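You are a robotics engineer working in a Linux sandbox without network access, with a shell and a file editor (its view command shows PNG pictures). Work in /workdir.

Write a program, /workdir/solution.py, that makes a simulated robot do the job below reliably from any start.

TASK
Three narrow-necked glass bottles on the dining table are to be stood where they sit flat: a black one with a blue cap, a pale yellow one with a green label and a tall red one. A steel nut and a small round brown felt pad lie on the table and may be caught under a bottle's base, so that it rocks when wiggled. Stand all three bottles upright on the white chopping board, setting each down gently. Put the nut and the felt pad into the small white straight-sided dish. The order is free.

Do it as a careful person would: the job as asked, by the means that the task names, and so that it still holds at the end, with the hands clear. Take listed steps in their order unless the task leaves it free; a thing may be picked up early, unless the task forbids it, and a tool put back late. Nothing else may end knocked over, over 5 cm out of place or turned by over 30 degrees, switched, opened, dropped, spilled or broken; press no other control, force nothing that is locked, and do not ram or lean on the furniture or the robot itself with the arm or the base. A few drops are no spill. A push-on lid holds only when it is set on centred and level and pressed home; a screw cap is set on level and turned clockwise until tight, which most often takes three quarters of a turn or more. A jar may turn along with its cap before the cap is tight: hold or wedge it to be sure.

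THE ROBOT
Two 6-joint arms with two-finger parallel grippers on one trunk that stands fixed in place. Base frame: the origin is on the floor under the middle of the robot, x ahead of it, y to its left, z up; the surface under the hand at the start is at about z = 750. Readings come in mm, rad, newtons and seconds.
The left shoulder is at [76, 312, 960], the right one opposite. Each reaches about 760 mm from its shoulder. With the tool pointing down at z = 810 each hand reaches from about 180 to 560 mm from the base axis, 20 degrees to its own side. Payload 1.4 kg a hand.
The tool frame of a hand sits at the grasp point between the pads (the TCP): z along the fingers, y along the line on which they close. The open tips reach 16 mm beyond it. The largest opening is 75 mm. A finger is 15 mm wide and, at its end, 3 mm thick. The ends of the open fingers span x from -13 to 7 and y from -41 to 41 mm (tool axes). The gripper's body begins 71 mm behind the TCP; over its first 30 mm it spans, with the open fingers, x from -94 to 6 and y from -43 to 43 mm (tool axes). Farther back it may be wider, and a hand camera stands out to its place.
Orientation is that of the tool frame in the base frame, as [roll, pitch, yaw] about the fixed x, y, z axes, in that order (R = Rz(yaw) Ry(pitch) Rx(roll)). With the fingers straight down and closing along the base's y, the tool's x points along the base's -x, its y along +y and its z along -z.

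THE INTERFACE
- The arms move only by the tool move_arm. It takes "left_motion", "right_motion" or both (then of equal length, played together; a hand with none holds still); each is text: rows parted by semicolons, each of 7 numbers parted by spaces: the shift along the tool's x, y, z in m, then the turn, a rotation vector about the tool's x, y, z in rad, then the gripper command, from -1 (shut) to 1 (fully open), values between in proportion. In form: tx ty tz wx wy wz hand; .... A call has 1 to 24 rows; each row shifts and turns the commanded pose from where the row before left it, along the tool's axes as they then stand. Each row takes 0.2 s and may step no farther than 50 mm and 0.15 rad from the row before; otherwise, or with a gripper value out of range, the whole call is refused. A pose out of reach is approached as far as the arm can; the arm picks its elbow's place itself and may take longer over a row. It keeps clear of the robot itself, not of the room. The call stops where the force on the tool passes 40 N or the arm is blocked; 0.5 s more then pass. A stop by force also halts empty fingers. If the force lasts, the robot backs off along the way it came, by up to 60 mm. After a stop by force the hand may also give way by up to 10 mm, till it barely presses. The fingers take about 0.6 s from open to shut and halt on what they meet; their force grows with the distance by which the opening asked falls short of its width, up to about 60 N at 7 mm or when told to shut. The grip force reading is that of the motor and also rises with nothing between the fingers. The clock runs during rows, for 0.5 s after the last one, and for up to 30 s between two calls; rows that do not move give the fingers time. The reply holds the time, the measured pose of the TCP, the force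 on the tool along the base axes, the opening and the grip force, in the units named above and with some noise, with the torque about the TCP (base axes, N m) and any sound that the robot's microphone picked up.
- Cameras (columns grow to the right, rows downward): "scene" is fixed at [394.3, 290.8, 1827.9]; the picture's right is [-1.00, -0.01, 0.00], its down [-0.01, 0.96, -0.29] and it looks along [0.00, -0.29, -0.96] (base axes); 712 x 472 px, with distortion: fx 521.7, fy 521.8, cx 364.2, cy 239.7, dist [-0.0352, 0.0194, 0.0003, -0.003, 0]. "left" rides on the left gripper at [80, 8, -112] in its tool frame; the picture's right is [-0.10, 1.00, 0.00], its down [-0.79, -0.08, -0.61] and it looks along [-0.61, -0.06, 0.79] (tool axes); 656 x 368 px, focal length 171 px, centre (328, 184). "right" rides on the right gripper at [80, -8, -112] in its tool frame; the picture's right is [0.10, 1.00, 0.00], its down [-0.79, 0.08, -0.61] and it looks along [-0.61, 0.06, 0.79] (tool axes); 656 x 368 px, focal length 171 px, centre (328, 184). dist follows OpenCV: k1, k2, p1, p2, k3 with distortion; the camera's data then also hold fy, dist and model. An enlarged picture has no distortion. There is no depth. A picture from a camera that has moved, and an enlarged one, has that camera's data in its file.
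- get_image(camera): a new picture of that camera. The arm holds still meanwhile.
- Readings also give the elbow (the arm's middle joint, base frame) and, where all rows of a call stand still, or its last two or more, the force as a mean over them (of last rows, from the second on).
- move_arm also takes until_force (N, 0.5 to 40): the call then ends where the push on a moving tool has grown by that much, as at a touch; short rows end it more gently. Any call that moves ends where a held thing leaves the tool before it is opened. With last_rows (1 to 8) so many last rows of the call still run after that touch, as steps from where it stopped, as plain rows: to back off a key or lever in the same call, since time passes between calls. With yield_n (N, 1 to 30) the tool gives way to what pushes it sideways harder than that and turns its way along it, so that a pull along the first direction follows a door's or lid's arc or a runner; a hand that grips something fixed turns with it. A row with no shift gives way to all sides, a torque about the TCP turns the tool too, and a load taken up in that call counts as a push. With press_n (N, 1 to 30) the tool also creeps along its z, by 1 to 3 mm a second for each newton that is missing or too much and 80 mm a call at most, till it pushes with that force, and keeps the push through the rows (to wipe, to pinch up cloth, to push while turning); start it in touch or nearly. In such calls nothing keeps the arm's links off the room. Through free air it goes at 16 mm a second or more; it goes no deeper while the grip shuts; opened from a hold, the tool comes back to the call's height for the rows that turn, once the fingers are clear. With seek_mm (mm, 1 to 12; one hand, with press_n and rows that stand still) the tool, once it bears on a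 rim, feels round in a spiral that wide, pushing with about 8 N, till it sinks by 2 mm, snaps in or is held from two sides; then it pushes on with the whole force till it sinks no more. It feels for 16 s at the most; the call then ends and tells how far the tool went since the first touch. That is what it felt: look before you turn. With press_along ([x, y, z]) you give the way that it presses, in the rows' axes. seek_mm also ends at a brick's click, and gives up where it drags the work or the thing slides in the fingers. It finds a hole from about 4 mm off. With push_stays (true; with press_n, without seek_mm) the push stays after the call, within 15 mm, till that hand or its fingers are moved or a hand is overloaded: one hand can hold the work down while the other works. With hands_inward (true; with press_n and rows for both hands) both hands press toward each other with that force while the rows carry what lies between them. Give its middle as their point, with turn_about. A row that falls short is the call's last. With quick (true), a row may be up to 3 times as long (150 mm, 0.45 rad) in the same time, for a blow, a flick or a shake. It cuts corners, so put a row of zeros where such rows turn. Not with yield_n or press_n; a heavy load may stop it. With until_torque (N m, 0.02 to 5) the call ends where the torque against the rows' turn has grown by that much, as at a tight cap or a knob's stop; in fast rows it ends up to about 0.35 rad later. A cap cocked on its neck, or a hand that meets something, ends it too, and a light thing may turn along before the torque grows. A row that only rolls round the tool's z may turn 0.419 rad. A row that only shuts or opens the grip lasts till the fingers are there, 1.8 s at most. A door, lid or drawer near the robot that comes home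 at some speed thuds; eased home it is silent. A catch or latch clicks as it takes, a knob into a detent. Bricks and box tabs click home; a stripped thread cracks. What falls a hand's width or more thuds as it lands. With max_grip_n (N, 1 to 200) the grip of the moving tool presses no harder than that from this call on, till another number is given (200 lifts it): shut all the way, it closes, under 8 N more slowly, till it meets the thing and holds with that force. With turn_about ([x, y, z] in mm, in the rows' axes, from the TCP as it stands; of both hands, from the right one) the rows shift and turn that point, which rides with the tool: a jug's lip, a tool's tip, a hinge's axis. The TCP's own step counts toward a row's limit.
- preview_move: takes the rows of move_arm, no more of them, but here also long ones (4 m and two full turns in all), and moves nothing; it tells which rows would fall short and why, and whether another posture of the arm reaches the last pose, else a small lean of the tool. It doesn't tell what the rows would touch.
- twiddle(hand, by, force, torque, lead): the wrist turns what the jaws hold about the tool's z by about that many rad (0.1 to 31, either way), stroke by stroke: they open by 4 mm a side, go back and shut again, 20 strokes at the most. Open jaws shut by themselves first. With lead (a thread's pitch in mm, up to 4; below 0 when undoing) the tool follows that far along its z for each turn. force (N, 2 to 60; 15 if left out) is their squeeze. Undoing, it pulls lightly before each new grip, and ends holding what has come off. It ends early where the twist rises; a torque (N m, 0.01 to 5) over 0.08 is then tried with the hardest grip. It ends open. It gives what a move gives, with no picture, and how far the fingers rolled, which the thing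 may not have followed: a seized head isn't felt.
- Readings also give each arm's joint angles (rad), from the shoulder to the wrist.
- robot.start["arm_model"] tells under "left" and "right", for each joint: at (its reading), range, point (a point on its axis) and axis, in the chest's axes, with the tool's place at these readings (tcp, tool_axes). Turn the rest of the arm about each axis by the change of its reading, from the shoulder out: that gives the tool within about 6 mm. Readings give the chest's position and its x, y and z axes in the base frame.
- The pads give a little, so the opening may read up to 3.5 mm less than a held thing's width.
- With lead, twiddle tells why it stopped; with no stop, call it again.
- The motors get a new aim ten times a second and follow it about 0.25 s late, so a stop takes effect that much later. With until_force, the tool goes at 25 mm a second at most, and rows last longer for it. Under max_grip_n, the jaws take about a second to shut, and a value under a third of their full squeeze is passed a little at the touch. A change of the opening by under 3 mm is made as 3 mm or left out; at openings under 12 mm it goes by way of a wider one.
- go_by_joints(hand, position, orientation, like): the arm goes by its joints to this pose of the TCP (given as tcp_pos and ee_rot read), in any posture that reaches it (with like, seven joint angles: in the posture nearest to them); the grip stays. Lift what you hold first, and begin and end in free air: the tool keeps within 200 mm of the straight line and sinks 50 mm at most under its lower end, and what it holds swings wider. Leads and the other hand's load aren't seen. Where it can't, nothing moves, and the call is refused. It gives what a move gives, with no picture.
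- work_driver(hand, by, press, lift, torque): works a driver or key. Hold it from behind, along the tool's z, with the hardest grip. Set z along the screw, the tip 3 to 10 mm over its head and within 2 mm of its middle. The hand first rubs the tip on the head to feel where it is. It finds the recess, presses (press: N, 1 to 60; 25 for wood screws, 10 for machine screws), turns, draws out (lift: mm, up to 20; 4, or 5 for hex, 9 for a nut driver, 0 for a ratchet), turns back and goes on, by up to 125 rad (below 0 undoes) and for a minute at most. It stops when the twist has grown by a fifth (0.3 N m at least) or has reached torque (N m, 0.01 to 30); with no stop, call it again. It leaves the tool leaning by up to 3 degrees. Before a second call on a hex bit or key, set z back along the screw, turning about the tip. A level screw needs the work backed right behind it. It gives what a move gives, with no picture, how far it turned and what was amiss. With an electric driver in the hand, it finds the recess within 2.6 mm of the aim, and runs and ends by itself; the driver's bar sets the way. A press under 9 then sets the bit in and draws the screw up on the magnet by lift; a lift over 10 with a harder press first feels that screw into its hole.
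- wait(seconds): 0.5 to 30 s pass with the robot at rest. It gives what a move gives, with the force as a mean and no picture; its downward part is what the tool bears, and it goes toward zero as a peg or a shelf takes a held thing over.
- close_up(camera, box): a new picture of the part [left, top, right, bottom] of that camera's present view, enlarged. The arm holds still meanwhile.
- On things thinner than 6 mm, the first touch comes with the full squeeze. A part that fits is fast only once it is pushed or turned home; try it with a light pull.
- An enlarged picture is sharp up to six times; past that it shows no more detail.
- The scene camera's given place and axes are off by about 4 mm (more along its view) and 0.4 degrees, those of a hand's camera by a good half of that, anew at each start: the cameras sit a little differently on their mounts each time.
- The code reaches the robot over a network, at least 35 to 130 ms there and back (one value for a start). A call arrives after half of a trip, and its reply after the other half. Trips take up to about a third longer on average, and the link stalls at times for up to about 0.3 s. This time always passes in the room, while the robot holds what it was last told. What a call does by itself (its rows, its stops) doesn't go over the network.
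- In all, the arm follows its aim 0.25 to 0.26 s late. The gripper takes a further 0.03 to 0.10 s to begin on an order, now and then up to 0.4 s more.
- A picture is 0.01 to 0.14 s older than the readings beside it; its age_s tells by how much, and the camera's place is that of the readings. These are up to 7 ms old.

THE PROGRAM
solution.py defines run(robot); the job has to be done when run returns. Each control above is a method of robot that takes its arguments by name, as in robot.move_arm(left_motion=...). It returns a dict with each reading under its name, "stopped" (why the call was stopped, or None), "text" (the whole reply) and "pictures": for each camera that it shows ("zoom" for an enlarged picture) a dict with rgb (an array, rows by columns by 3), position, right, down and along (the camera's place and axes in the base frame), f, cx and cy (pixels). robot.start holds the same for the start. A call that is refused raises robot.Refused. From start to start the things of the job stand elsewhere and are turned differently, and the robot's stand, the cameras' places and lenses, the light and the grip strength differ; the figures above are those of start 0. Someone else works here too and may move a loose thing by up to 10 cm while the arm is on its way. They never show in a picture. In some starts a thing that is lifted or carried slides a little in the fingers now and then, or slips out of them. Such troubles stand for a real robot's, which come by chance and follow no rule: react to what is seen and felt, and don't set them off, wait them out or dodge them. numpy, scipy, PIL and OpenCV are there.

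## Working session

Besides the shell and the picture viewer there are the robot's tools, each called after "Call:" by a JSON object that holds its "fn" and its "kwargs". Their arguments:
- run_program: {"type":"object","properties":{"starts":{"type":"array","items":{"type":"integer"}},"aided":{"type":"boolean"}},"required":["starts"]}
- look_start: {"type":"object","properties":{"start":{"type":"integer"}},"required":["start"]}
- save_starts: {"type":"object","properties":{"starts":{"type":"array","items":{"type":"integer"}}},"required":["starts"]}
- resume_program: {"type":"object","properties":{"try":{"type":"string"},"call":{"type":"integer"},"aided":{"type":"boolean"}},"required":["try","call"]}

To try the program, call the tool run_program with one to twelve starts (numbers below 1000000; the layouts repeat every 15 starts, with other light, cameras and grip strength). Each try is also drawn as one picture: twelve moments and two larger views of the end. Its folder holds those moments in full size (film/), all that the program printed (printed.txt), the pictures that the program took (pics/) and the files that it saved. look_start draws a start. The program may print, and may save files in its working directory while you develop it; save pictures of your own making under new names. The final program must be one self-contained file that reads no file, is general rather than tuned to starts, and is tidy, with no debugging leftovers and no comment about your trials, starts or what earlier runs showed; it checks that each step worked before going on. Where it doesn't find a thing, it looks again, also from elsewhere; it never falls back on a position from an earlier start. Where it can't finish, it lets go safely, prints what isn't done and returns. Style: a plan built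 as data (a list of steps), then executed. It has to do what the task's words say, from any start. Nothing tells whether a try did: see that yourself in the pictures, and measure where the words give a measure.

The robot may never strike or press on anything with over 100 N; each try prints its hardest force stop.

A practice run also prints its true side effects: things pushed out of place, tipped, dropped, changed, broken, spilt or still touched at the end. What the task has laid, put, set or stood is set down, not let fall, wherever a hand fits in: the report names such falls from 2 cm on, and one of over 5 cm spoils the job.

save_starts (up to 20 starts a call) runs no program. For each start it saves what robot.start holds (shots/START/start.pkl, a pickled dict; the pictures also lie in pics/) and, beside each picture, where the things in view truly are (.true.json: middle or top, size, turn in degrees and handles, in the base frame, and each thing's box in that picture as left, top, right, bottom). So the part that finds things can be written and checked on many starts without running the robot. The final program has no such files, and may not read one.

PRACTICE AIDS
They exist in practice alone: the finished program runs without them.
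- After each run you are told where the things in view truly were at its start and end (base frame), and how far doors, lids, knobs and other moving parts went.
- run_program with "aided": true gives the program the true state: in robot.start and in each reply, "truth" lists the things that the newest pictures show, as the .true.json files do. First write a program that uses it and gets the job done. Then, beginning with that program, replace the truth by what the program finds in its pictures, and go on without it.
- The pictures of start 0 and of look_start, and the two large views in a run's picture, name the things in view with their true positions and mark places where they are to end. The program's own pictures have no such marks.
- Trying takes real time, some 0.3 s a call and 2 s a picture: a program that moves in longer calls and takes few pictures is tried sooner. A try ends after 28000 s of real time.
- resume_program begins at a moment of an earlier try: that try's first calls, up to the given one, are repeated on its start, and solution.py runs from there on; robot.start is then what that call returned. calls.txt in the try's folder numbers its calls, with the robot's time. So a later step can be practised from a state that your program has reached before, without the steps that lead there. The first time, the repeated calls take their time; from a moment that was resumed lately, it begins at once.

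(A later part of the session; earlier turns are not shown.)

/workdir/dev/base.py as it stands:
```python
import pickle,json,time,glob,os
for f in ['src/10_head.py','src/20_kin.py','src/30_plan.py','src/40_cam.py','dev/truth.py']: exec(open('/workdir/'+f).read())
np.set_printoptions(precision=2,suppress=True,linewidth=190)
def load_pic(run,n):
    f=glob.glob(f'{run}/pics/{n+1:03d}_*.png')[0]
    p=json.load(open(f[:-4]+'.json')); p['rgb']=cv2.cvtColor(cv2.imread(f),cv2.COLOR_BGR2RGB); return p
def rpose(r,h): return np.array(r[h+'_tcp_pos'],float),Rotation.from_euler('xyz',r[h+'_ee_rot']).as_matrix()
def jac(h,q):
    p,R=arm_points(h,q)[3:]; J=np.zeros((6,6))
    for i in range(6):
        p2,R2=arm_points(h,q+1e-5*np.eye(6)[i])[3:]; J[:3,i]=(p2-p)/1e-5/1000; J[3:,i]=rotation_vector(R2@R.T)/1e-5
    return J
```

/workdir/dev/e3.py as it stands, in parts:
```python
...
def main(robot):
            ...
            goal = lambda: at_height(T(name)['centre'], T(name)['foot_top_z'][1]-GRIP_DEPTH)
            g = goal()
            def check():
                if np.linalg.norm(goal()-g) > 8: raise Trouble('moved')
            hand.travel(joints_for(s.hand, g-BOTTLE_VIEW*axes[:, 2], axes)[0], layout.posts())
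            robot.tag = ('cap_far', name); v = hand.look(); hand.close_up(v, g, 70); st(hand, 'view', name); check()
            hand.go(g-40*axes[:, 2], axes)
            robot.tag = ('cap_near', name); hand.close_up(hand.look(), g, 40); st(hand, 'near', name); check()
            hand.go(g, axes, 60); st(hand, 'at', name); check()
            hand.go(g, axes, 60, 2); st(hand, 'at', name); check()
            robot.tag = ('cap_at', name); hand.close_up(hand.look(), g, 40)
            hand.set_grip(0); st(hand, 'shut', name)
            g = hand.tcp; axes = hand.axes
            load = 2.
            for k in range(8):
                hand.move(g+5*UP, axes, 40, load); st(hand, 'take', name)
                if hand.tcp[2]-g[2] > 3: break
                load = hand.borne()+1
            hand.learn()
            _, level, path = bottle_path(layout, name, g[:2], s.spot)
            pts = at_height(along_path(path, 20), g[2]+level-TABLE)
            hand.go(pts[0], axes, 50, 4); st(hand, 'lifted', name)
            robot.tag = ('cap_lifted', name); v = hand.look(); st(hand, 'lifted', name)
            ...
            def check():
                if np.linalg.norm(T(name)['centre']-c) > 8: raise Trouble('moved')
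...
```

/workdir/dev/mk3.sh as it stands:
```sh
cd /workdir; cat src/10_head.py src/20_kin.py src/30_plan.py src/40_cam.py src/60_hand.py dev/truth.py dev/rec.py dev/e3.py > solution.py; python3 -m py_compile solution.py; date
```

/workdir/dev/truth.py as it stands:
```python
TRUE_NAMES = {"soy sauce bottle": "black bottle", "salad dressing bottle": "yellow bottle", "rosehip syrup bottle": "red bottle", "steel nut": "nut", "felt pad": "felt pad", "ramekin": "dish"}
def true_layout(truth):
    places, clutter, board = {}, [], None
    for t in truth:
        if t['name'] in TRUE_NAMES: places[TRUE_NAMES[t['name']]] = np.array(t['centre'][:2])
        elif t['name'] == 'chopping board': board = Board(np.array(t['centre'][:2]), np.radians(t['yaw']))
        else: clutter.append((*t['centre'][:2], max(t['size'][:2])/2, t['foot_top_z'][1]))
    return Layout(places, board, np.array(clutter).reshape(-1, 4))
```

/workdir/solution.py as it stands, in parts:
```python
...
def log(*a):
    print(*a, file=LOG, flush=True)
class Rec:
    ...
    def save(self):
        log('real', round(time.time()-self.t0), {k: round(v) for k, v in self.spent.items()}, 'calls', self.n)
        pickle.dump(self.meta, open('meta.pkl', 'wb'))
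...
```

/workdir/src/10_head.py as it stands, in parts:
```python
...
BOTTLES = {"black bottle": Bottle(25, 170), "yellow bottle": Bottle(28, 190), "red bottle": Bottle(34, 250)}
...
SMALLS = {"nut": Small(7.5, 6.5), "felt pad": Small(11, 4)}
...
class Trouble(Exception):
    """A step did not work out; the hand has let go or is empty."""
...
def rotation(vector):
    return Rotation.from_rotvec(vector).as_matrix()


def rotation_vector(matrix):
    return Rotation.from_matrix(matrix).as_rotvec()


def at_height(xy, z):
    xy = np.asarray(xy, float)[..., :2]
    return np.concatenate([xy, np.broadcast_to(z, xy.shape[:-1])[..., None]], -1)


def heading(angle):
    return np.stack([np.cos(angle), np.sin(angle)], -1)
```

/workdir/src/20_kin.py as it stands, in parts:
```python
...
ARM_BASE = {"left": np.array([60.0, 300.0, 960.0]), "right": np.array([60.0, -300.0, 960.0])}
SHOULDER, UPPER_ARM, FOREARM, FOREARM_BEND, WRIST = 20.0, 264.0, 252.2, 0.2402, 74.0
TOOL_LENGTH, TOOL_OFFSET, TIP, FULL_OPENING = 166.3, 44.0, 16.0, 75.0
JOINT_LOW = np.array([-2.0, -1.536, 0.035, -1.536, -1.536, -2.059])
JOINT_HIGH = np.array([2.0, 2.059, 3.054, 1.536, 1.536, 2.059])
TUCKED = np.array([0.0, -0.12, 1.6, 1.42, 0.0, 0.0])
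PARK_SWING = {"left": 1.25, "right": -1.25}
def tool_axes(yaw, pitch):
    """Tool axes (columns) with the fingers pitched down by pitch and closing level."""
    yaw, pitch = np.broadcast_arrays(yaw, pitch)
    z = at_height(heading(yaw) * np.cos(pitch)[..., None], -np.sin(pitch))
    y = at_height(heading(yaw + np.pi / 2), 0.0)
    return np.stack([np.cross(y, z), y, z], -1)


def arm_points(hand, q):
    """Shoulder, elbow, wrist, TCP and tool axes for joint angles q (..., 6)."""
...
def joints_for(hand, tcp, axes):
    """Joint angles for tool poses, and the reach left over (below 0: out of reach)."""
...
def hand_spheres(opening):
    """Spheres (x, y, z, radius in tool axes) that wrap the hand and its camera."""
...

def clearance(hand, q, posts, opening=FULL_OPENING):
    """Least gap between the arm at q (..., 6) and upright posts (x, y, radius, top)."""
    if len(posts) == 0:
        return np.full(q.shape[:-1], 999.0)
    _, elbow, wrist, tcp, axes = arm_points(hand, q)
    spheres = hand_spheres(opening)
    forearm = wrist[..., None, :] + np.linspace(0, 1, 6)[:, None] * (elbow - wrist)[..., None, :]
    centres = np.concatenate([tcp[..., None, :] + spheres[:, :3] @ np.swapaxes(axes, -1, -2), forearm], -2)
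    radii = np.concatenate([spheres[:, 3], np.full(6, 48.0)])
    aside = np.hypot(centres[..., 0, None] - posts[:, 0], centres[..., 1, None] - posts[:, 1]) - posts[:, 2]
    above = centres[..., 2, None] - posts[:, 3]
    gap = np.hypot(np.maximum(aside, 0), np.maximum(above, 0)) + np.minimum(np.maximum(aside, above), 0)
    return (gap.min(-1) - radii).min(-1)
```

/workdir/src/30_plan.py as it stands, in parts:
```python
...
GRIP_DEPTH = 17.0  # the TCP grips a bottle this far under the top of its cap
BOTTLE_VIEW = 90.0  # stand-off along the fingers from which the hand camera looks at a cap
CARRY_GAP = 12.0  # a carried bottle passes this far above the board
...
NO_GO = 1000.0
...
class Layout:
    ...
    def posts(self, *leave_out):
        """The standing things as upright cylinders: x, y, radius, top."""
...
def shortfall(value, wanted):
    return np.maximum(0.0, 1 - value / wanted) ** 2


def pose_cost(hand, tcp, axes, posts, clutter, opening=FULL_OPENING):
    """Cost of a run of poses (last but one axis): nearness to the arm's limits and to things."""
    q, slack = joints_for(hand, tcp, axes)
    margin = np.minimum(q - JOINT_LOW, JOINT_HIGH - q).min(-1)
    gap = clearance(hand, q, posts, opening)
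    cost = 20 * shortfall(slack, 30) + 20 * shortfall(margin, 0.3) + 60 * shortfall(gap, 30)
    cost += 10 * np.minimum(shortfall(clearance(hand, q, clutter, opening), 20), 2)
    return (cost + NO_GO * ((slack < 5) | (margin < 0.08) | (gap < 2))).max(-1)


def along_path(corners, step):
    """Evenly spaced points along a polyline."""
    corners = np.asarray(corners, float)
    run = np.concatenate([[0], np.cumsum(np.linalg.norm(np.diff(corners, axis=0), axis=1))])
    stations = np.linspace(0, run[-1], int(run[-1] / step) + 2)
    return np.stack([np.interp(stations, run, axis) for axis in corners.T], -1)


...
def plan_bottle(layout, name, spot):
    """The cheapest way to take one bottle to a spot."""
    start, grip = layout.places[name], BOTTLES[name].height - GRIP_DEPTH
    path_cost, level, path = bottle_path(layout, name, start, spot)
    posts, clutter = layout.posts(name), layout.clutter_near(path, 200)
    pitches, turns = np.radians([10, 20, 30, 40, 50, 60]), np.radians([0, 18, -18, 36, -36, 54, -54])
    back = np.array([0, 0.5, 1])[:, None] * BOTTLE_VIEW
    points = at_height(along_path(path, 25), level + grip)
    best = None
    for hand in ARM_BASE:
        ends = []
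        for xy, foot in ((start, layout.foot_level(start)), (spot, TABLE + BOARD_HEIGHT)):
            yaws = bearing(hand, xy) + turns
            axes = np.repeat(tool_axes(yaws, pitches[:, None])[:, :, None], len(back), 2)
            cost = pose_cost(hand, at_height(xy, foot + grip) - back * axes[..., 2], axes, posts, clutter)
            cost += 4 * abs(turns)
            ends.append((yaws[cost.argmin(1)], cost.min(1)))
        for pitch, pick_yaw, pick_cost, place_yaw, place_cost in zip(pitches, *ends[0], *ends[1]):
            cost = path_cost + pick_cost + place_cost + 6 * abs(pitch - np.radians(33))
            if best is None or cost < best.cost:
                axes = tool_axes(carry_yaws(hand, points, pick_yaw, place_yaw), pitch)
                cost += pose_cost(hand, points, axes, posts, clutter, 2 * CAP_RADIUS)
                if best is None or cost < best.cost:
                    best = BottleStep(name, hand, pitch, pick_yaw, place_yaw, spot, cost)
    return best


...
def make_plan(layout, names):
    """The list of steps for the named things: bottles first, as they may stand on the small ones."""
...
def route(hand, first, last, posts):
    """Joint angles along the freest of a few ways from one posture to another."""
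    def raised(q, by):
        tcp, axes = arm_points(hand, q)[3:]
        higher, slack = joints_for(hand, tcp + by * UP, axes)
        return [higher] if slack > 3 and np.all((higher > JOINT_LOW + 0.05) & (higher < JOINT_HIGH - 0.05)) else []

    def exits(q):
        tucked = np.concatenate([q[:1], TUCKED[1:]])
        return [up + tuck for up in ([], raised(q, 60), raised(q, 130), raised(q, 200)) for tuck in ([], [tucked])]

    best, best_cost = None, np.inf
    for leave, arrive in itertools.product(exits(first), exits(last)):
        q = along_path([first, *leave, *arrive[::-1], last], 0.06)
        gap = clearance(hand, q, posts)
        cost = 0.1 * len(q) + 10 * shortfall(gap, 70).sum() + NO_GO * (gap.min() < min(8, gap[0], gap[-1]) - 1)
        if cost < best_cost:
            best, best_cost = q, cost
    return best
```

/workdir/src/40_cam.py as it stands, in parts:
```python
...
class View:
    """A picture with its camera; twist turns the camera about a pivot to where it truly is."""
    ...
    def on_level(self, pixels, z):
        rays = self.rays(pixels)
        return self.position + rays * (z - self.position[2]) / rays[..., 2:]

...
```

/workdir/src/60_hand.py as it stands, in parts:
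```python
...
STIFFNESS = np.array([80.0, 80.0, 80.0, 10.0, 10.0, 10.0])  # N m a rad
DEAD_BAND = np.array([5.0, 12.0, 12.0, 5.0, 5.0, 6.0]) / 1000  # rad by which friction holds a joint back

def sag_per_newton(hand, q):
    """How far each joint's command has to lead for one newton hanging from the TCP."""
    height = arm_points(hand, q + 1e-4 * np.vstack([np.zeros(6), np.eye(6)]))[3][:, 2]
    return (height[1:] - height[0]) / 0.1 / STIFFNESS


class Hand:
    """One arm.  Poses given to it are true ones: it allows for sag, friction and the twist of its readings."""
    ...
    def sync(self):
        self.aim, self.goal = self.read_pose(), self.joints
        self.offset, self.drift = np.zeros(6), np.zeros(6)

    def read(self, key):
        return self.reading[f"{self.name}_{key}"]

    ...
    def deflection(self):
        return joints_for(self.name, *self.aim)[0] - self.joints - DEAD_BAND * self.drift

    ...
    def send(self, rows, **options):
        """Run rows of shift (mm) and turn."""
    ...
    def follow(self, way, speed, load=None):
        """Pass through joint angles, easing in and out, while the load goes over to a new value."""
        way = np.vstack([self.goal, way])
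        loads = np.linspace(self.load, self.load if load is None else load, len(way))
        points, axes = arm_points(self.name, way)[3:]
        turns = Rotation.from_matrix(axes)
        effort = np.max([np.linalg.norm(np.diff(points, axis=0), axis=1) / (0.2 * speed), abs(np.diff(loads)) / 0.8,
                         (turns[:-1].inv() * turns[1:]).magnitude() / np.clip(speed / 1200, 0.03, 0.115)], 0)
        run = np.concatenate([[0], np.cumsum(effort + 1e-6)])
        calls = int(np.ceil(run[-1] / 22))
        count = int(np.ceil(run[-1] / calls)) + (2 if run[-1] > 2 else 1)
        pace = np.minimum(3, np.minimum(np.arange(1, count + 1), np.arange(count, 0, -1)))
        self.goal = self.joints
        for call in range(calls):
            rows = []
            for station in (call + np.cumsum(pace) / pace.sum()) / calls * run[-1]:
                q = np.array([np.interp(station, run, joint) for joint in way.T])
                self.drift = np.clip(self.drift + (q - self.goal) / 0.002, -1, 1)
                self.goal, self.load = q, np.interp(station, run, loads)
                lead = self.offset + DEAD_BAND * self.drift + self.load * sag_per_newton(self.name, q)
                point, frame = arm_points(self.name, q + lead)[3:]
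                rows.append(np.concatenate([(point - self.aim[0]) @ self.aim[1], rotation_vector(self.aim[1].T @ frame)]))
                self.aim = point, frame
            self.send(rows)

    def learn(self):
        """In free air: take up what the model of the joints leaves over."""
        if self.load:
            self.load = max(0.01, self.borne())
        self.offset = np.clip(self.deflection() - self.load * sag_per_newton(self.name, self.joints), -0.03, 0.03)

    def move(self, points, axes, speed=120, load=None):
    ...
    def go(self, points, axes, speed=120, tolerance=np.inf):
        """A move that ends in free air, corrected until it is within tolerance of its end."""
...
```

```bash
cd /workdir; cat runs/006_start2/log.txt | tr -s ' '; python3 - <<'E'
import pickle
M=pickle.load(open('/workdir/runs/006_start1/meta.pkl','rb'))
for m in M[11:16]:
    l=m['last']; print(m['n'],m['call'],l['time'],l['right_joint angles'],l['right_force'],m['text'])
E
```

```text
yellow bottle right [30. -7. 26.] [550. -58.] 8
 14 view [ 307.2 -326.6 967.1] err [-4.4 3.2 -0.9] [ 3 -30 10 18 11 4] w 0.0 -0.0 op 74.9 tw [0.2 0.9 0.3] | [ 389 -339 845] 0
 17 near [ 356.3 -337.7 936.9] err [ 1.7 -2.8 -6.1] [ -4 36 -5 -10 -6 -6] w 0.0 0.0 op 74.9 tw [0.4 1. 0.5] | [ 389 -339 845] 0
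 18 at [ 390.3 -339.3 925. ] err [ 1.3 -0.3 2. ] [-3 -1 -1 -7 3 5] w 0.0 0.0 op 74.9 tw [0.4 1. 0.5] | [ 389 -339 845] 0
 19 at [ 389.9 -339.1 921.6] err [ 0.9 -0.1 -1.4] [ 4 9 0 -9 -5 -9] w 0.0 0.0 op 74.9 tw [0.4 1. 0.5] | [ 389 -339 845] 0
 22 shut [ 390. -338.8 921. ] err [ 1. 0.2 -2. ] [ 8 12 0 -9 -11 -9] w 0.0 -0.0 op 30.2 tw [0.3 1. 0.7] | [ 389 -339 845] 0
 23 take [ 385.2 -338.7 922.5] err [-4.8 0.1 -3.5] [ -2 -10 5 24 0 4] w 2.0 3.3 op 30.2 tw [0.3 1. 0.7] | [ 382 -338 845] 1
 24 take [ 388.8 -338.7 924.8] err [-1.2 0.1 -1.2] [ 4 1 -5 17 -10 3] w 4.3 5.2 op 30.2 tw [0.3 1. 0.7] | [ 386 -339 848] 1
 26 lifted [ 390. -337.1 940.6] err [-0. 1.7 -3.4] [ 7 13 -5 8 -3 -1] w 5.3 5.3 op 30.2 tw [0.3 1. 0.7] | [ 386 -337 863] 1
 27 lifted [ 390. -337.1 940.6] err [-0. 1.7 -3.4] [ 7 13 -5 8 -3 -1] w 5.3 5.3 op 30.2 tw [0.3 1.3 0.5] | [ 386 -337 863] 1
 28 carried [551.2 -59.1 948.1] err [ 1.2 -1.1 4.1] [ -3 -8 6 -14 0 5] w 4.5 4.5 op 30.2 tw [0.3 1.3 0.5] | [551 -64 869] 1
 30 over [551.2 -59.1 948.1] err [ 1.2 -1.1 4.1] [ -3 -8 6 -14 0 5] w 4.5 4.5 op 30.2 tw [-1.2 1.3 0.6] | [551 -64 869] 1
 32 righted [548.8 -58.5 942.4] err [-1.2 -0.5 -1.6] [ 0 -1 5 0 -2 4] w 4.5 4.5 op 30.2 tw [-1.2 1.3 0.6] | [547 -60 863] 0
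 33 down [551. -56.8 935.1] err [1. 1.2 3.1] [ 1 -1 -10 8 1 -5] w 4.5 4.9 op 30.2 tw [-1.2 1.3 0.6] | [550 -59 856] 0
 34 unloaded [551.4 -57.4 933.4] err [1.4 0.6 1.4] [ 0 1 -1 -8 1 -1] w 0.0 -0.4 op 30.2 tw [-1.2 1.3 0.6] | [550 -59 856] 0
 35 open [551.3 -57. 933.8] err [1.3 1. 1.8] [ 1 1 -1 -8 0 -1] w 0.0 -0.4 op 60.2 tw [-1.2 1.3 0.6] | [550 -59 856] 0
 36 back [480.5 -90.9 981.1] err [-0.9 0.4 2.2] [ 1 -6 0 3 2 2] w 0.0 0.0 op 60.2 tw [-1.2 1.3 0.6] | [550 -59 856] 0
red bottle left [ 30. -6. -27.] [630. 6.] 7
 41 view [ 424.6 262.9 1031.5] err [-2.8 -0.8 3.5] [ -2 -15 -2 13 -4 8] w 0.0 0.0 op 74.9 tw [ 2.4 -1.1 -2.6] | [505 256 875] 0
 44 near [472.6 259.1 998.4] err [ 2.1 -0.3 -4.6] [ -2 17 -4 -3 7 -12] w 0.0 0.0 op 74.9 tw [ 2.2 -0.9 -3. ] | [505 256 875] 0
 45 at [504. 255.8 982.9] err [-1. -0.2 -0.1] [-2 -3 2 3 3 5] w 0.0 0.0 op 74.9 tw [ 2.2 -0.9 -3. ] | [505 256 875] 0
 46 at [506.5 256.7 983. ] err [1.5 0.7 0. ] [ 4 4 -2 -5 -6 -2] w 0.0 0.0 op 74.9 tw [ 2.2 -0.9 -3. ] | [505 256 875] 0
 49 shut [506.7 256.8 983. ] err [1.7 0.8 0. ] [ 6 5 -2 -6 -11 -2] w 0.0 -0.0 op 31.0 tw [ 2.4 -1. -2.8] | [505 256 875] 0
 50 take [506.6 257.1 984.3] err [-0.1 0.3 -3.7] [ 1 5 9 -12 -1 -1] w 2.0 1.4 op 31.0 tw [ 2.4 -1. -2.8] | [505 256 875] 0
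 51 take [505.8 257.3 984.6] err [-0.9 0.5 -3.4] [ 2 4 3 2 -2 0] w 2.4 2.5 op 31.0 tw [ 2.4 -1. -2.8] | [504 257 875] 0
 52 take [505.7 256.9 984.9] err [-1. 0.1 -3.1] [ 1 4 2 4 -2 -2] w 3.5 3.8 op 31.0 tw [ 2.4 -1. -2.8] | [504 257 875] 0
 53 take [505.7 256.9 985.5] err [-1. 0.1 -2.5] [-2 3 1 6 6 -3] w 4.8 5.2 op 31.0 tw [ 2.4 -1. -2.8] | [503 258 875] 0
 54 take [505.8 257.5 985.8] err [-0.9 0.7 -2.2] [ 2 3 -1 8 -4 6] w 6.2 6.6 op 31.0 tw [ 2.4 -1. -2.8] | [503 258 875] 0
 55 take [506.7 257. 988.1] err [0. 0.2 0.1] [ 1 0 0 0 -1 -3] w 7.6 7.6 op 31.0 tw [ 2.4 -1. -2.8] | [505 258 877] 0
 56 lifted [ 507.9 256.2 1009.6] err [ 1.2 -0.6 3.6] [-3 -4 0 -9 5 4] w 7.1 7.1 op 31.0 tw [ 2.4 -1. -2.8] | [508 258 899] 1
 57 lifted [ 507.9 256.2 1009.6] err [ 1.2 -0.6 3.6] [-3 -4 0 -9 5 4] w 7.1 7.1 op 31.0 tw [ 2.3 -0.5 -2.5] | [508 258 899] 1
 58 carried [ 630.1 6.2 1006.1] err [0.1 0.2 0.1] [ 1 -5 13 -14 -2 -2] w 6.3 6.3 op 31.0 tw [ 2.3 -0.5 -2.5] | [633 7 892] 2
 60 over [ 630.1 6.2 1006.1] err [0.1 0.2 0.1] [ 1 -5 13 -14 -2 -2] w 6.3 6.3 op 31.0 tw [ 2.5 -1.1 -2.9] | [633 7 892] 2
 62 righted [ 629.9 5.9 1006. ] err [-0.1 -0.1 0. ] [ 0 3 -9 9 -1 -4] w 6.8 6.8 op 31.0 tw [ 2.5 -1.1 -2.9] | [630 7 892] 1
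 63 down [ 630.7 5.2 1000.6] err [ 0.7 -0.8 6.6] [-2 -4 -9 2 4 4] w 6.8 6.8 op 31.0 tw [ 2.5 -1.1 -2.9] | [631 7 886] 1
 64 unloaded [632. 6.9 996.9] err [2. 0.9 2.9] [ 3 0 -6 -3 -2 3] w 0.0 -0.2 op 31.0 tw [ 2.5 -1.1 -2.9] | [632 7 886] 0
 65 open [631.9 6.5 995.7] err [1.9 0.5 1.7] [ 3 2 -4 -5 -3 4] w 0.0 -0.3 op 60.0 tw [ 2.5 -1.1 -2.9] | [632 7 886] 0
 66 back [ 566.4 42.5 1041.2] err [3.9 0.2 0.8] [ 3 11 -14 -2 0 1] w 0.0 0.0 op 60.0 tw [ 2.5 -1.1 -2.9] | [632 7 886] 0
black bottle left [ 30. -9. -27.] [550. 54.] 6
 71 view [327. 254.5 946.4] err [-0.1 -2. -1.6] [ -8 22 -17 18 3 -10] w 0.0 0.0 op 74.9 tw [ 2.1 -1.4 -2.2] | [404 244 835] 0
 74 near [372.5 253.8 925.3] err [2.7 4.2 2.3] [ 15 0 -1 -12 -2 9] w 0.0 0.0 op 74.9 tw [ 2.3 -1.3 -5. ] | [404 244 835] 0
 75 at [406.6 239. 907.2] err [ 2.6 -5. 4.2] [-14 0 -11 0 3 -2] w 0.0 0.0 op 74.9 tw [ 2.3 -1.3 -5. ] | [404 244 835] 0
 79 at [406.4 242.4 903.1] err [ 2.4 -1.6 0.1] [ -3 11 -5 -11 0 -5] w 0.0 0.0 op 74.9 tw [ 2.3 -1.3 -5. ] | [404 244 835] 0
 82 shut [407.3 241.7 903.9] err [ 3.3 -2.3 0.9] [ -8 13 -8 -12 9 -5] w 0.0 -0.1 op 31.0 tw [ 2.2 -1. -3.1] | [404 243 835] 0
 83 take [401.3 241.4 905.2] err [-6. -0.3 -3.7] [ -6 -12 7 26 4 1] w 2.0 3.5 op 31.0 tw [ 2.2 -1. -3.1] | [396 243 835] 1
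 84 take [407.3 241.1 911.4] err [ 0. -0.6 2.5] [ 0 -9 -1 4 -1 -4] w 4.5 4.6 op 31.0 tw [ 2.2 -1. -3.1] | [404 242 842] 0
 87 lifted [407.7 241.5 930.2] err [ 0.4 -0.2 3.3] [-6 -9 0 -1 13 -2] w 4.3 4.3 op 31.0 tw [ 2.2 -1. -3.1] | [405 243 860] 1
 88 lifted [407.7 241.5 930.2] err [ 0.4 -0.2 3.3] [-6 -9 0 -1 13 -2] w 4.3 4.3 op 31.0 tw [ 2.4 -0.6 -0.5] | [405 243 860] 1
 89 carried [550.9 52.7 925.2] err [ 0.9 -1.3 -1.7] [ 1 7 0 -10 -11 5] w 3.8 3.8 op 31.0 tw [ 2.4 -0.6 -0.5] | [550 56 854] 1
 91 over [550.9 52.7 925.2] err [ 0.9 -1.3 -1.7] [ 1 7 0 -10 -11 5] w 3.8 3.8 op 31.0 tw [ 2.3 -1.4 -2.3] | [550 55 853] 1
 93 righted [549.6 54.4 924.3] err [-0.4 0.4 -2.6] [ 1 5 -4 9 -2 -2] w 4.3 4.3 op 31.0 tw [ 2.3 -1.4 -2.3] | [546 57 852] 0
 94 down [548.9 53.8 917.8] err [-1.1 -0.2 2.9] [-2 -8 0 7 4 -1] w 4.3 4.6 op 31.0 tw [ 2.3 -1.4 -2.3] | [546 56 846] 0
 95 unloaded [549.8 55. 916.5] err [-0.2 1. 1.6] [ 1 -6 6 -5 2 0] w 0.0 -0.3 op 31.0 tw [ 2.3 -1.4 -2.3] | [548 56 846] 1
 96 open [549.7 54.8 916.4] err [-0.3 0.8 1.5] [ 1 -6 6 -6 0 0] w 0.0 -0.3 op 60.0 tw [ 2.3 -1.4 -2.3] | [548 56 846] 0
 97 back [476.3 87.9 959.7] err [-2.5 0.4 -1.5] [-3 -5 10 -1 2 4] w 0.0 0.0 op 60.0 tw [ 2.3 -1.4 -2.3] | [548 56 846] 0
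nut left [-38. 90. -39. 76.] 0
102 view [274.2 132.9 834.7] err [-2.8 0.9 -1.3] [-2 9 -2 11 -5 8] w 0.0 0.0 op 49.9 tw [-1.8 0.1 -2.8] | [277 132 753] 0
105 near [277.6 132.5 781. ] err [ 0.6 0.5 -0. ] [ 0 -2 3 -4 7 -10] w 0.0 0.0 op 49.9 tw [-1.4 0.1 -3. ] | [277 132 753] 0
106 down [276.5 132.8 766.1] err [-0.5 0.8 7.1] [ -1 -17 -9 33 2 4] w 0.0 -6.7 op 49.9 tw [-1.4 0.1 -3. ] | [277 132 753] 0
109 shut [277.9 133.2 766.1] err [0.9 1.2 7.1] [ 4 -15 -13 35 0 10] w 0.0 -7.0 op 13.9 tw [-1.2 0.3 -3.3] | [277 132 753] 0
110 lifted [281. 128.4 788.6] err [ 4. -3.6 2.6] [ 0 0 -16 6 -2 -2] w 0.0 0.0 op 13.9 tw [-1.2 0.3 -3.3] | [280 127 775] 1
114 over [388.8 35.9 825.2] err [ 0.5 -0.5 -2. ] [ 0 5 0 -5 0 -7] w 0.0 0.0 op 13.9 tw [-1.3 -0.2 -3.1] | [391 34 813] 14
120 over [393.5 32.1 823.9] err [ 5.2 -4.3 4.7] [ 0 1 -21 1 0 -2] w 0.0 0.0 op 13.9 tw [-0.6 -0.3 -3.3] | [394 29 811] 15
121 down [383.9 38.4 771.5] err [-4.4 2. -0.7] [-5 -4 11 6 5 -3] w 0.0 1.0 op 13.9 tw [-0.6 -0.3 -3.3] | [386 37 759] 13
122 open [384.4 38.3 771.2] err [-3.9 1.9 -1. ] [-3 -4 11 2 3 -4] w 0.0 0.6 op 20.9 tw [-0.6 -0.3 -3.3] | [387 37 757] 0
123 up [387.6 38.8 836. ] err [-0.7 2.4 -1.2] [ 2 -5 13 -8 1 6] w 0.0 0.0 op 20.9 tw [-0.6 -0.3 -3.3] | [387 37 757] 0
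123 up [387.6 38.8 836. ] err [-0.7 2.4 -1.2] [ 2 -5 13 -8 1 6] w 0.0 0.0 op 20.9 tw [-0.6 -0.3 -3.3] | [395 31 773] 0
felt pad right [29. 90. 45. 76.] 1
132 view [ 397.2 -105.6 831.4] err [-2.8 4.4 -4.6] [ 10 5 10 -16 6 13] w 0.0 0.0 op 49.9 tw [-0.1 1. 0.2] | [ 400 -110 752] 0
138 near [ 395.7 -111.4 778.1] err [-4.3 -1.4 -2.9] [ 1 -6 25 -15 3 -2] w 0.0 0.0 op 49.9 tw [-0.6 1.1 0.4] | [ 400 -110 752] 0
139 down [ 401. -109.3 765.9] err [1. 0.7 6.9] [ 0 -12 -9 19 -1 1] w 0.0 -4.6 op 49.9 tw [-0.6 1.1 0.4] | [ 400 -110 752] 0
142 shut [ 402.2 -111. 765.7] err [ 2.2 -1. 6.7] [ -3 -13 -8 16 -5 2] w 0.0 -4.0 op 21.1 tw [-0.3 3.8 0.5] | [ 402 -114 752] 0
143 lifted [ 399.3 -109.6 786.7] err [-0.7 0.4 0.7] [ 2 2 -7 10 0 1] w 0.0 0.0 op 21.1 tw [-0.3 3.8 0.5] | [ 400 -114 772] 2
147 over [390.5 27.5 829. ] err [1.6 2.6 1.8] [ 0 1 -9 -1 4 -2] w 0.0 0.0 op 21.1 tw [-0.7 3.6 0.5] | [394 24 813] 16
153 over [382.9 19.9 812.6] err [-6. -5. -6.6] [ 1 4 19 4 1 -2] w 0.0 0.0 op 21.1 tw [-1.1 0.8 0.5] | [385 16 796] 12
154 down [391. 26.6 779.2] err [2.1 1.7 7. ] [ 0 -15 -2 4 -4 3] w 0.0 -0.5 op 20.9 tw [-1.1 0.8 0.5] | [394 24 763] 14
155 open [391.5 25.9 778.7] err [2.6 1. 6.5] [ -2 -12 -4 5 -3 2] w 0.0 -0.1 op 27.8 tw [-1.1 0.8 0.5] | [395 23 759] 19
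156 up [391.4 27.6 841.2] err [2.5 2.7 4. ] [ 0 -7 -3 -7 1 -3] w 0.0 0.0 op 27.8 tw [-1.1 0.8 0.5] | [395 23 759] 19
156 up [391.4 27.6 841.2] err [2.5 2.7 4. ] [ 0 -7 -3 -7 1 -3] w 0.0 0.0 op 27.8 tw [-1.1 0.8 0.5] | [395 31 773] 0
real 304 {'move_arm': 253, 'get_image': 24, 'close_up': 23} calls 170
12 move_arm 15.7 [-0.099, -0.951, 0.0, 2.445, 0.77, 1.56, 0.002] [0.8, -1.3, 2.9] None
13 get_image 15.7 [-0.099, -0.951, 0.0, 2.445, 0.77, 1.56, 0.002] [0.8, -1.3, 2.9] None
14 close_up 15.7 [-0.099, -0.951, 0.0, 2.445, 0.77, 1.56, 0.002] [0.8, -1.3, 2.9] None
15 move_arm 16.9 [-0.099, -0.951, 0.0, 2.445, 0.77, 1.56, 0.003] [0.4, -1.2, 2.5] None
16 get_image 16.9 [-0.099, -0.951, 0.0, 2.445, 0.77, 1.56, 0.003] [0.4, -1.2, 2.5] None
```

```bash
cd /workdir
cat > dev/fr.py <<'E'
exec(open('dev/base.py').read())
import sys
rows=[]
for run in sys.argv[1:]:
    s=run.split('start')[-1]
    M=pickle.load(open(run+'/meta.pkl','rb')); d=pickle.load(open(f'shots/{int(s)%15}/start.pkl','rb'))
    aim={h:rpose(d,h) for h in ARM_BASE}; prev={h:joints_for(h,*aim[h])[0] for h in ARM_BASE}
    for m in M:
        if m['call']!='move_arm': continue
        for h in ARM_BASE:
            if h+'_motion' in m['kw']:
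                p,R=aim[h]; Q=[joints_for(h,p,R)[0]]
                for row in m['kw'][h+'_motion'].split(';'):
                    v=np.array(row.split(),float); p=p+R@v[:3]*1000; R=R@rotation(v[3:6]); Q.append(joints_for(h,p,R)[0])
                aim[h]=p,R; qm=joints_for(h,*rpose(m['last'],h))[0]; Q=np.array(Q)
                if not 28<m['last'][h+'_opening']<33 and m['last'][h+'_tcp_pos'][2]>776:
                    rows.append((Q[-1]-qm,Q[-1]-Q[max(0,len(Q)-3)],qm-prev[h],Q[-1]-Q[0],qm,np.full(6,h=='left')))
                prev[h]=qm
A=np.array(rows)*1000
from PIL import Image
im=np.full((400,1500,3),255,np.uint8)
for j in range(5):
    for a in A:
        x=int(150+j*300+np.arcsinh(a[2,j]/5)*22); y=int(200-a[0,j]*6)
        cv2.circle(im,(x,y),2,(255,0,0) if a[5,0] else (0,0,255),-1)
    cv2.line(im,(150+j*300,0),(150+j*300,400),(0,0,0)); 
for v in (-20,-10,0,10,20): cv2.line(im,(0,200-v*6),(1500,200-v*6),(180,180,180))
Image.fromarray(im).save('m0.png')
E
python3 dev/fr.py runs/006_start2 runs/005_start0
cat > dev/e4.py <<'E'
def run(robot):
    hands = {h: Hand(robot, h) for h in ARM_BASE}
    for h in hands.values():
        q = h.joints
        h.follow(along_path([q, np.r_[q[0], TUCKED[1:]], np.r_[PARK_SWING[h.name], TUCKED[1:]]], .06)[1:], 200)
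    rng = np.random.default_rng(0); out = []
    h = hands['right']
    h.follow(along_path([h.goal, np.r_[0.3, TUCKED[1:]]], .06)[1:], 200)
    while len(out) < 250:
        b = rng.uniform(-.6, 1.); r = rng.uniform(130, 380); small = rng.random() < .35
        p = at_height(ARM_BASE['right'][:2]+r*heading(b), rng.uniform(770, 850) if small else rng.uniform(900, 1050))
        R = tool_axes(b+(rng.uniform(-1.8, 1.8) if small else rng.uniform(-.9, .9)), rng.uniform(1.1, 1.57) if small else rng.uniform(.15, 1.2))
        q, s = joints_for('right', p, R)
        if min((q-JOINT_LOW).min(), (JOINT_HIGH-q).min()) < .05: continue
        way = arm_points('right', np.linspace(joints_for('right', *h.aim)[0], q, 9)[1:])[3:]
        a = h.aim; rows = []
        for pp, RR in zip(*way):
            rows.append([*((pp-a[0])@a[1]/1000), *rotation_vector(a[1].T@RR), 1]); a = pp, RR
        t = robot.preview_move(right_motion='; '.join(' '.join('%.6f' % v for v in r) for r in rows))['text']
        out.append((q, t))
    import pickle; pickle.dump(out, open('e4.pkl', 'wb'))
E
cat src/10_head.py src/20_kin.py src/30_plan.py src/40_cam.py src/60_hand.py dev/e4.py > solution.py
```

```text
(no output)
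```

View /workdir/m0.png

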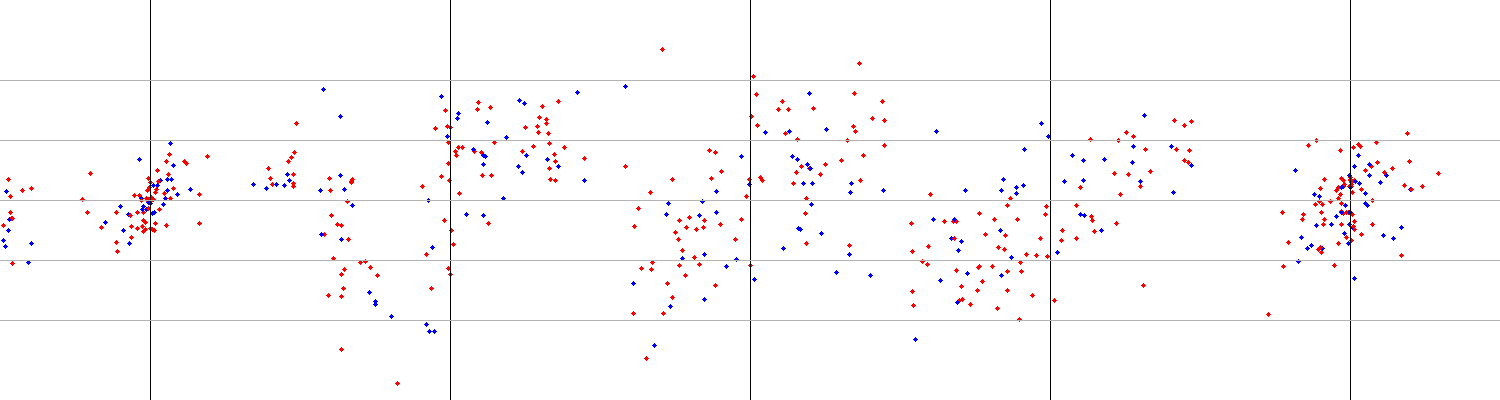

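Call:
{"fn": "run_program", "kwargs": {"starts": [1], "aided": true}}

```text
start 1: the program ran to its end; ended at 44 s after 254 calls; force stops 0; side effects: none; picture: runs/007_start1/film.png
truly, at the start (base frame, mm): soy sauce bottle middle [414.0, 216.0, 835.0], turned 46.0 degrees; chopping board middle [633.0, 58.0, 755.0], turned 3.0 degrees; steel nut middle [328.0, 60.0, 753.0], turned 49.0 degrees; ramekin middle [312.0, -130.0, 773.0], turned -10.0 degrees; salad dressing bottle middle [330.0, -327.0, 845.0], turned -176.0 degrees; felt pad middle [488.0, -301.0, 752.0], turned -66.0 degrees; rosehip syrup bottle middle [553.0, 230.0, 875.0], turned 31.0 degrees; used cereal bowl middle [600.0, 400.0, 780.0], turned -90.0 degrees
truly, at the end (base frame, mm): soy sauce bottle middle [414.0, 216.0, 835.0], turned 46.0 degrees; chopping board middle [633.0, 58.0, 755.0], turned 3.0 degrees; steel nut middle [328.0, 60.0, 753.0], turned 49.0 degrees; ramekin middle [312.0, -130.0, 773.0], turned -10.0 degrees; salad dressing bottle middle [330.0, -327.0, 845.0], turned -176.0 degrees; felt pad middle [488.0, -301.0, 752.0], turned -66.0 degrees; rosehip syrup bottle middle [553.0, 230.0, 875.0], turned 31.0 degrees
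```

```bash
cd /workdir; cat > dev/t.py <<'E'
exec(open('dev/base.py').read())
import collections,re
o=pickle.load(open('runs/007_start1/e4.pkl','rb'))
c=collections.Counter(re.sub(r'[-\d.]+','#',t)[:260] for q,t in o)
for t,n in c.most_common(6): print(n,repr(t))
def selfgap(q):
    sh,el,wr,p,R=arm_points('right',q); S=hand_spheres(75); C=p+S[:,:3]@R.T
    t=np.clip((C-sh)@(el-sh)/264**2,0,1); up=np.linalg.norm(C-sh-t[:,None]*(el-sh),axis=1)-S[:,3]
    B=ARM_BASE['right']; base=np.hypot(np.hypot(*(C-B)[:,:2].T),np.maximum(C[:,2]-960,0))-S[:,3]
    st=np.hypot(np.maximum(C[:,0]-60,0),np.maximum(C[:,2]-880,0))-S[:,3]
    return up.min(),base.min(),st.min()
top=c.most_common(1)[0][0]
R=sorted([(selfgap(q),re.sub(r'[-\d.]+','#',t)[:260]!=top,t) for q,t in o],key=lambda a:min(a[0]))
for g,bad,t in R[:70]:
    if bad or min(g)<75: print(np.round(g).astype(int),'BAD' if bad else '',end='; ')
print(); print([np.round(g).astype(int) for g,b,t in R[70:] if b])
print(selfgap(np.array([-0.099, -0.951, 2.445, 0.77, 0,0])))
E
python3 dev/t.py | tr -s ' '
```

```text
212 'every row is in reach'
12 "right hand would fall short: row # (row #: the arm would meet the robot's body; short by # mm and # rad; no clear posture reaches the last pose from here; it does with the tool turned by [#, #, #] rad about the base axes)"
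6 "right hand would fall short: row #, # (row #: the arm would meet the robot's body; short by # mm and # rad; no clear posture reaches the last pose from here)"
6 "right hand would fall short: row #, # (row #: the arm would meet the robot's body; short by # mm and # rad; no clear posture reaches the last pose from here; it does with the tool turned by [#, #, #] rad about the base axes)"
5 "right hand would fall short: row # (row #: the arm would meet the robot's body; short by # mm and # rad; no clear posture reaches the last pose from here)"
5 "right hand would fall short: row #, #, # (row #: the arm would meet the robot's body; short by # mm and # rad; no clear posture reaches the last pose from here; it does with the tool turned by [#, #, #] rad about the base axes)"
[-12 -3 55] BAD; [51 -8 -9] BAD; [66 72 -7] BAD; [-5 1 74] BAD; [25 12 -1] BAD; [-1 15 55] BAD; [68 8 3] BAD; [ 8 19 32] BAD; [25 10 26] BAD; [30 12 14] BAD; [13 24 50] BAD; [ 16 26 103] BAD; [54 52 16] BAD; [22 22 17] BAD; [63 82 18] BAD; [21 31 18] BAD; [126 122 19] BAD; [91 82 20] BAD; [37 25 20] BAD; [ 24 32 107] BAD; [102 55 30] BAD; [30 39 57] BAD; [ 34 50 100] ; [88 63 34] BAD; [ 35 48 127] ; [36 54 80] BAD; [71 80 36] ; [38 55 86] ; [ 94 106 41] BAD; [ 41 60 101] ; [57 46 41] ; [42 62 92] ; [71 80 43] BAD; [138 153 47] ; [92 97 48] ; [80 88 48] ; [54 63 49] ; [50 69 52] ; [88 81 50] BAD; [50 64 68] BAD; [90 53 51] BAD; [ 51 70 101] ; [ 51 69 123] ; [52 67 93] ; [ 53 69 128] ; [ 54 74 106] ; [55 74 89] ; [142 160 55] ; [56 74 90] ; [77 65 56] BAD; [70 87 57] ; [61 68 57] BAD; [62 73 57] BAD; [ 58 68 130] ; [63 78 59] ; [ 96 107 61] ; [ 61 73 117] ; [ 89 108 62] ; [ 63 77 122] ; [ 87 106 63] ; [80 93 64] ; [73 70 65] BAD; [120 118 66] BAD; [ 67 81 103] ; [155 159 69] BAD; [108 109 70] BAD; [103 120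 71] ; [ 88 107 72] ; [73 88 89] ; 
[array([122, 119, 79]), array([174, 167, 92])]
(np.float64(40.35018481518232), np.float64(53.84645657224503), np.float64(119.91516614710113))
```

```bash
cd /workdir; cat >> dev/t.py <<'E'
print('----')
res=[]
D=[]
for q,t in o:
    sh,el,wr,p,R=arm_points('right',q); S=hand_spheres(75); C=p+S[:,:3]@R.T; g=selfgap(q)
    if g[0]>52 and g[1]>68: D.append((C,S[:,3],t!='every row is in reach'))
for xe in range(60,200,10):
  for zt in range(840,960,10):
    G=np.array([(np.hypot(np.maximum(C[:,0]-xe,0),np.maximum(C[:,2]-zt,0))-r).min() for C,r,b in D]); B=np.array([b for *_,b in D])
    res.append(((G[~B]<G[B].max()).sum(),xe,zt,G[B].max().round()))
print(sorted(res)[:6])
d=pickle.load(open('shots/0/start.pkl','rb'));a=View(d['pictures']['scene']);d=pickle.load(open('shots/3/start.pkl','rb'));b=View(d['pictures']['scene'])
for z in (860,880,900,920): print(z,a.on_level(np.array([[476,100.],[485,370]]),z)[:,0],b.on_level(np.array([[815-712,686-472.],[1192-712,604-472]]),z)[:,:2].ravel())
E
python3 dev/t.py | sed -n '/----/,$p' | sed 's/np.[a-z]*64//g'
```

```text
----
[((3), 120, 840, (37.0)), ((3), 130, 850, (25.0)), ((4), 110, 840, (46.0)), ((4), 120, 850, (33.0)), ((4), 130, 860, (22.0)), ((4), 140, 860, (15.0))]
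860 [164.01 175.11] [ 195.05 -423.91  208.33  416.07]
880 [168.77 179.64] [ 206.83 -414.    219.81  406.73]
900 [173.53 184.17] [ 218.62 -404.08  231.29  397.4 ]
920 [178.29 188.7 ] [ 230.4  -394.16  242.77  388.06]
```

```bash
cd /workdir; python3 - <<'E'
s=open('src/20_kin.py').read()
a=s.index('def clearance(')
s=s[:a]+'''def arm_spheres(hand, q, opening=FULL_OPENING):
    """Centres and radii of spheres round the hand and, as the last six, round the forearm."""
    _, elbow, wrist, tcp, axes = arm_points(hand, q)
    spheres = hand_spheres(opening)
    forearm = wrist[..., None, :] + np.linspace(0, 1, 6)[:, None] * (elbow - wrist)[..., None, :]
    centres = np.concatenate([tcp[..., None, :] + spheres[:, :3] @ np.swapaxes(axes, -1, -2), forearm], -2)
    return centres, np.concatenate([spheres[:, 3], np.full(6, 48.0)])


def clearance(hand, q, posts, opening=FULL_OPENING):
    """Least gap between the arm at q (..., 6) and upright posts (x, y, radius, top)."""
    if len(posts) == 0:
        return np.full(q.shape[:-1], 999.0)
    centres, radii = arm_spheres(hand, q, opening)
    aside = np.hypot(centres[..., 0, None] - posts[:, 0], centres[..., 1, None] - posts[:, 1]) - posts[:, 2]
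    above = centres[..., 2, None] - posts[:, 3]
    gap = np.hypot(np.maximum(aside, 0), np.maximum(above, 0)) + np.minimum(np.maximum(aside, above), 0)
    return (gap.min(-1) - radii).min(-1)


def own_clearance(hand, q):
    """Least gap between the hand and the robot's own upper arm, shoulder and stand."""
    centres, radii = arm_spheres(hand, q)
    centres, radii = centres[..., :-6, :], radii[:-6]
    shoulder, elbow = (point[..., None, :] for point in arm_points(hand, q)[:2])
    along = np.clip(((centres - shoulder) * (elbow - shoulder)).sum(-1, keepdims=True) / UPPER_ARM**2, 0, 1)
    upper_arm = np.linalg.norm(centres - shoulder - along * (elbow - shoulder), axis=-1) - 52
    offset = centres - ARM_BASE[hand]
    mount = np.hypot(np.linalg.norm(offset[..., :2], axis=-1), np.maximum(offset[..., 2], 0)) - 70
    stand = np.linalg.norm(np.maximum(centres[..., ::2] - STAND_EDGE, 0), axis=-1) - 10
    return (np.minimum(np.minimum(upper_arm, mount), stand) - radii).min(-1)


'''
s=s.replace('TUCKED = ','STAND_EDGE = np.array([150.0, 860.0])  # x and z of the upper front edge of the robot\'s stand\nTUCKED = ')
open('src/20_kin.py','w').write(s)
s=open('src/30_plan.py').read()
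s=s.replace("    gap = clearance(hand, q, posts, opening)\n","    gap = np.minimum(clearance(hand, q, posts, opening), own_clearance(hand, q))\n")
s=s.replace("        gap = clearance(hand, q, posts)\n        cost = 0.1 * len(q) + 10 * shortfall(gap, 70).sum() + NO_GO * (gap.min() < min(8, gap[0], gap[-1]) - 1)\n",
"""        cost = 0.1 * len(q)
        for gap, wanted in ((clearance(hand, q, posts), 70), (own_clearance(hand, q), 25)):
            cost += 10 * shortfall(gap, wanted).sum() + NO_GO * (gap.min() < min(8, gap[0], gap[-1]) - 1)
""")
s=s.replace("BOTTLE_VIEW = 90.0","BOTTLE_VIEW = 80.0")
s=s.replace("np.radians([0, 18, -18, 36, -36, 54, -54])","np.radians([0, 15, -15, 30, -30, 45, -45, 60, -60])")
open('src/30_plan.py','w').write(s)
s=open('src/60_hand.py').read()
s=s.replace("DEAD_BAND = np.array([5.0, 12.0, 12.0, 5.0, 5.0, 6.0])","DEAD_BAND = np.array([3.0, 8.0, 8.0, 6.0, 3.0, 4.0])")
s=s.replace('''        self.offset = np.clip(self.deflection() - self.load * sag_per_newton(self.name, self.joints), -0.03, 0.03)
''','''        left_over = self.deflection() - self.load * sag_per_newton(self.name, self.joints)
        self.offset += 0.4 * (np.clip(left_over, -0.03, 0.03) - self.offset)
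''')
s=s.replace('''            self.send(rows)

    def learn''','''            self.send(rows)
            if abs(self.joints - self.goal).max() > 0.2:
                self.sync()
                raise Trouble(f"the {self.name} arm does not follow")

    def learn''')
open('src/60_hand.py','w').write(s)
s=open('dev/e3.py').read()
s=s.replace("load = 2.\n","load = {25: 3.3, 28: 3.9, 34: 6.}[BOTTLES[name].radius]\n").replace("hand.go(g, axes, 60); st(hand, 'at', name); check()\n            hand.go(g, axes, 60, 2)","hand.go(g, axes, 60, 3)").replace("80, 2)","80, 3)").replace("40, 2)","40, 3)")
open('dev/e3.py','w').write(s)
E
cat > dev/plans.py <<'E'
exec(open('dev/base.py').read())
np.set_printoptions(precision=0)
for s in range(15):
    L=true_layout(json.load(open(f'shots/{s}/pics/000_scene.true.json'))['things'])
    t=time.time(); P=make_plan(L,[*BOTTLES,*SMALLS])
    D=lambda a:int(round(np.degrees(a)))
    print(s,'%.1fs'%(time.time()-t),' | '.join((f'{p.name[:3]} {p.hand[0]} p{D(p.pitch)} {D(p.pick_yaw)} c{p.cost:.0f}' if p.name in BOTTLES else f'{p.name[:3]} {p.hand[0]} {D(p.pick_yaw)}/{D(p.pick_pitch)} c{p.cost:.0f}') for p in P))
print(own_clearance('left',TUCKED))
E
python3 dev/plans.py; sh dev/mk3.sh
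```

```text
0 1.4s bla l p30 -5 c5 | yel l p30 -57 c7 | red l p30 -2 c7 | nut l -88/90 c3 | fel r 9/90 c0
1 1.3s yel l p20 -67 c12 | bla l p30 -13 c5 | red l p30 -8 c5 | nut l -42/90 c0 | fel r 0/90 c0
2 1.3s yel r p40 -7 c9 | red l p30 -6 c7 | bla l p30 -9 c6 | nut l -38/90 c0 | fel r 29/90 c1
3 1.3s yel r p30 16 c5 | bla l p30 -30 c5 | red l p30 -2 c5 | nut l 7/90 c2 | fel r 25/90 c0
4 1.3s yel r p30 -2 c7 | red l p30 -7 c6 | bla l p30 -29 c4 | nut l 31/90 c2 | fel r 25/90 c1
5 1.3s yel r p30 -12 c8 | red l p20 -10 c7 | bla l p30 -39 c6 | nut l -26/90 c0 | fel r 0/90 c1
6 1.3s bla r p30 60 c8 | yel l p30 -65 c6 | red r p30 47 c11 | nut l -30/90 c0 | fel r 16/90 c0
7 1.6s bla r p30 66 c8 | red l p30 1 c8 | yel r p30 4 c6 | nut l -6/90 c0 | fel l -105/90 c4
8 1.4s bla r p30 63 c9 | yel l p30 -49 c5 | red l p30 -6 c4 | nut l -1/90 c0 | fel r 8/90 c0
9 1.4s bla r p30 57 c8 | yel r p30 -1 c7 | red l p30 -4 c6 | nut l 39/90 c4 | fel l -163/90 c5
10 1.3s yel l p30 -65 c11 | bla l p30 -26 c3 | red l p20 -2 c6 | nut l -33/90 c1 | fel r 6/90 c0
11 1.5s bla r p30 51 c8 | yel l p30 -66 c9 | red l p30 -10 c5 | nut r 1/82 c19 | fel r -55/90 c3
12 1.2s yel l p30 -65 c7 | red l p20 -20 c7 | bla l p30 -10 c6 | nut l -23/90 c0 | fel r 32/90 c0
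13 1.3s yel l p30 -58 c7 | red l p20 -6 c8 | bla l p30 -35 c6 | nut r 95/90 c2 | fel r 8/90 c0
14 1.3s bla r p30 66 c7 | yel l p30 -61 c8 | red l p30 -3 c6 | nut l -123/90 c6 | fel r -56/90 c5
56.74999892057846
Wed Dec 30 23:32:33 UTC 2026
```

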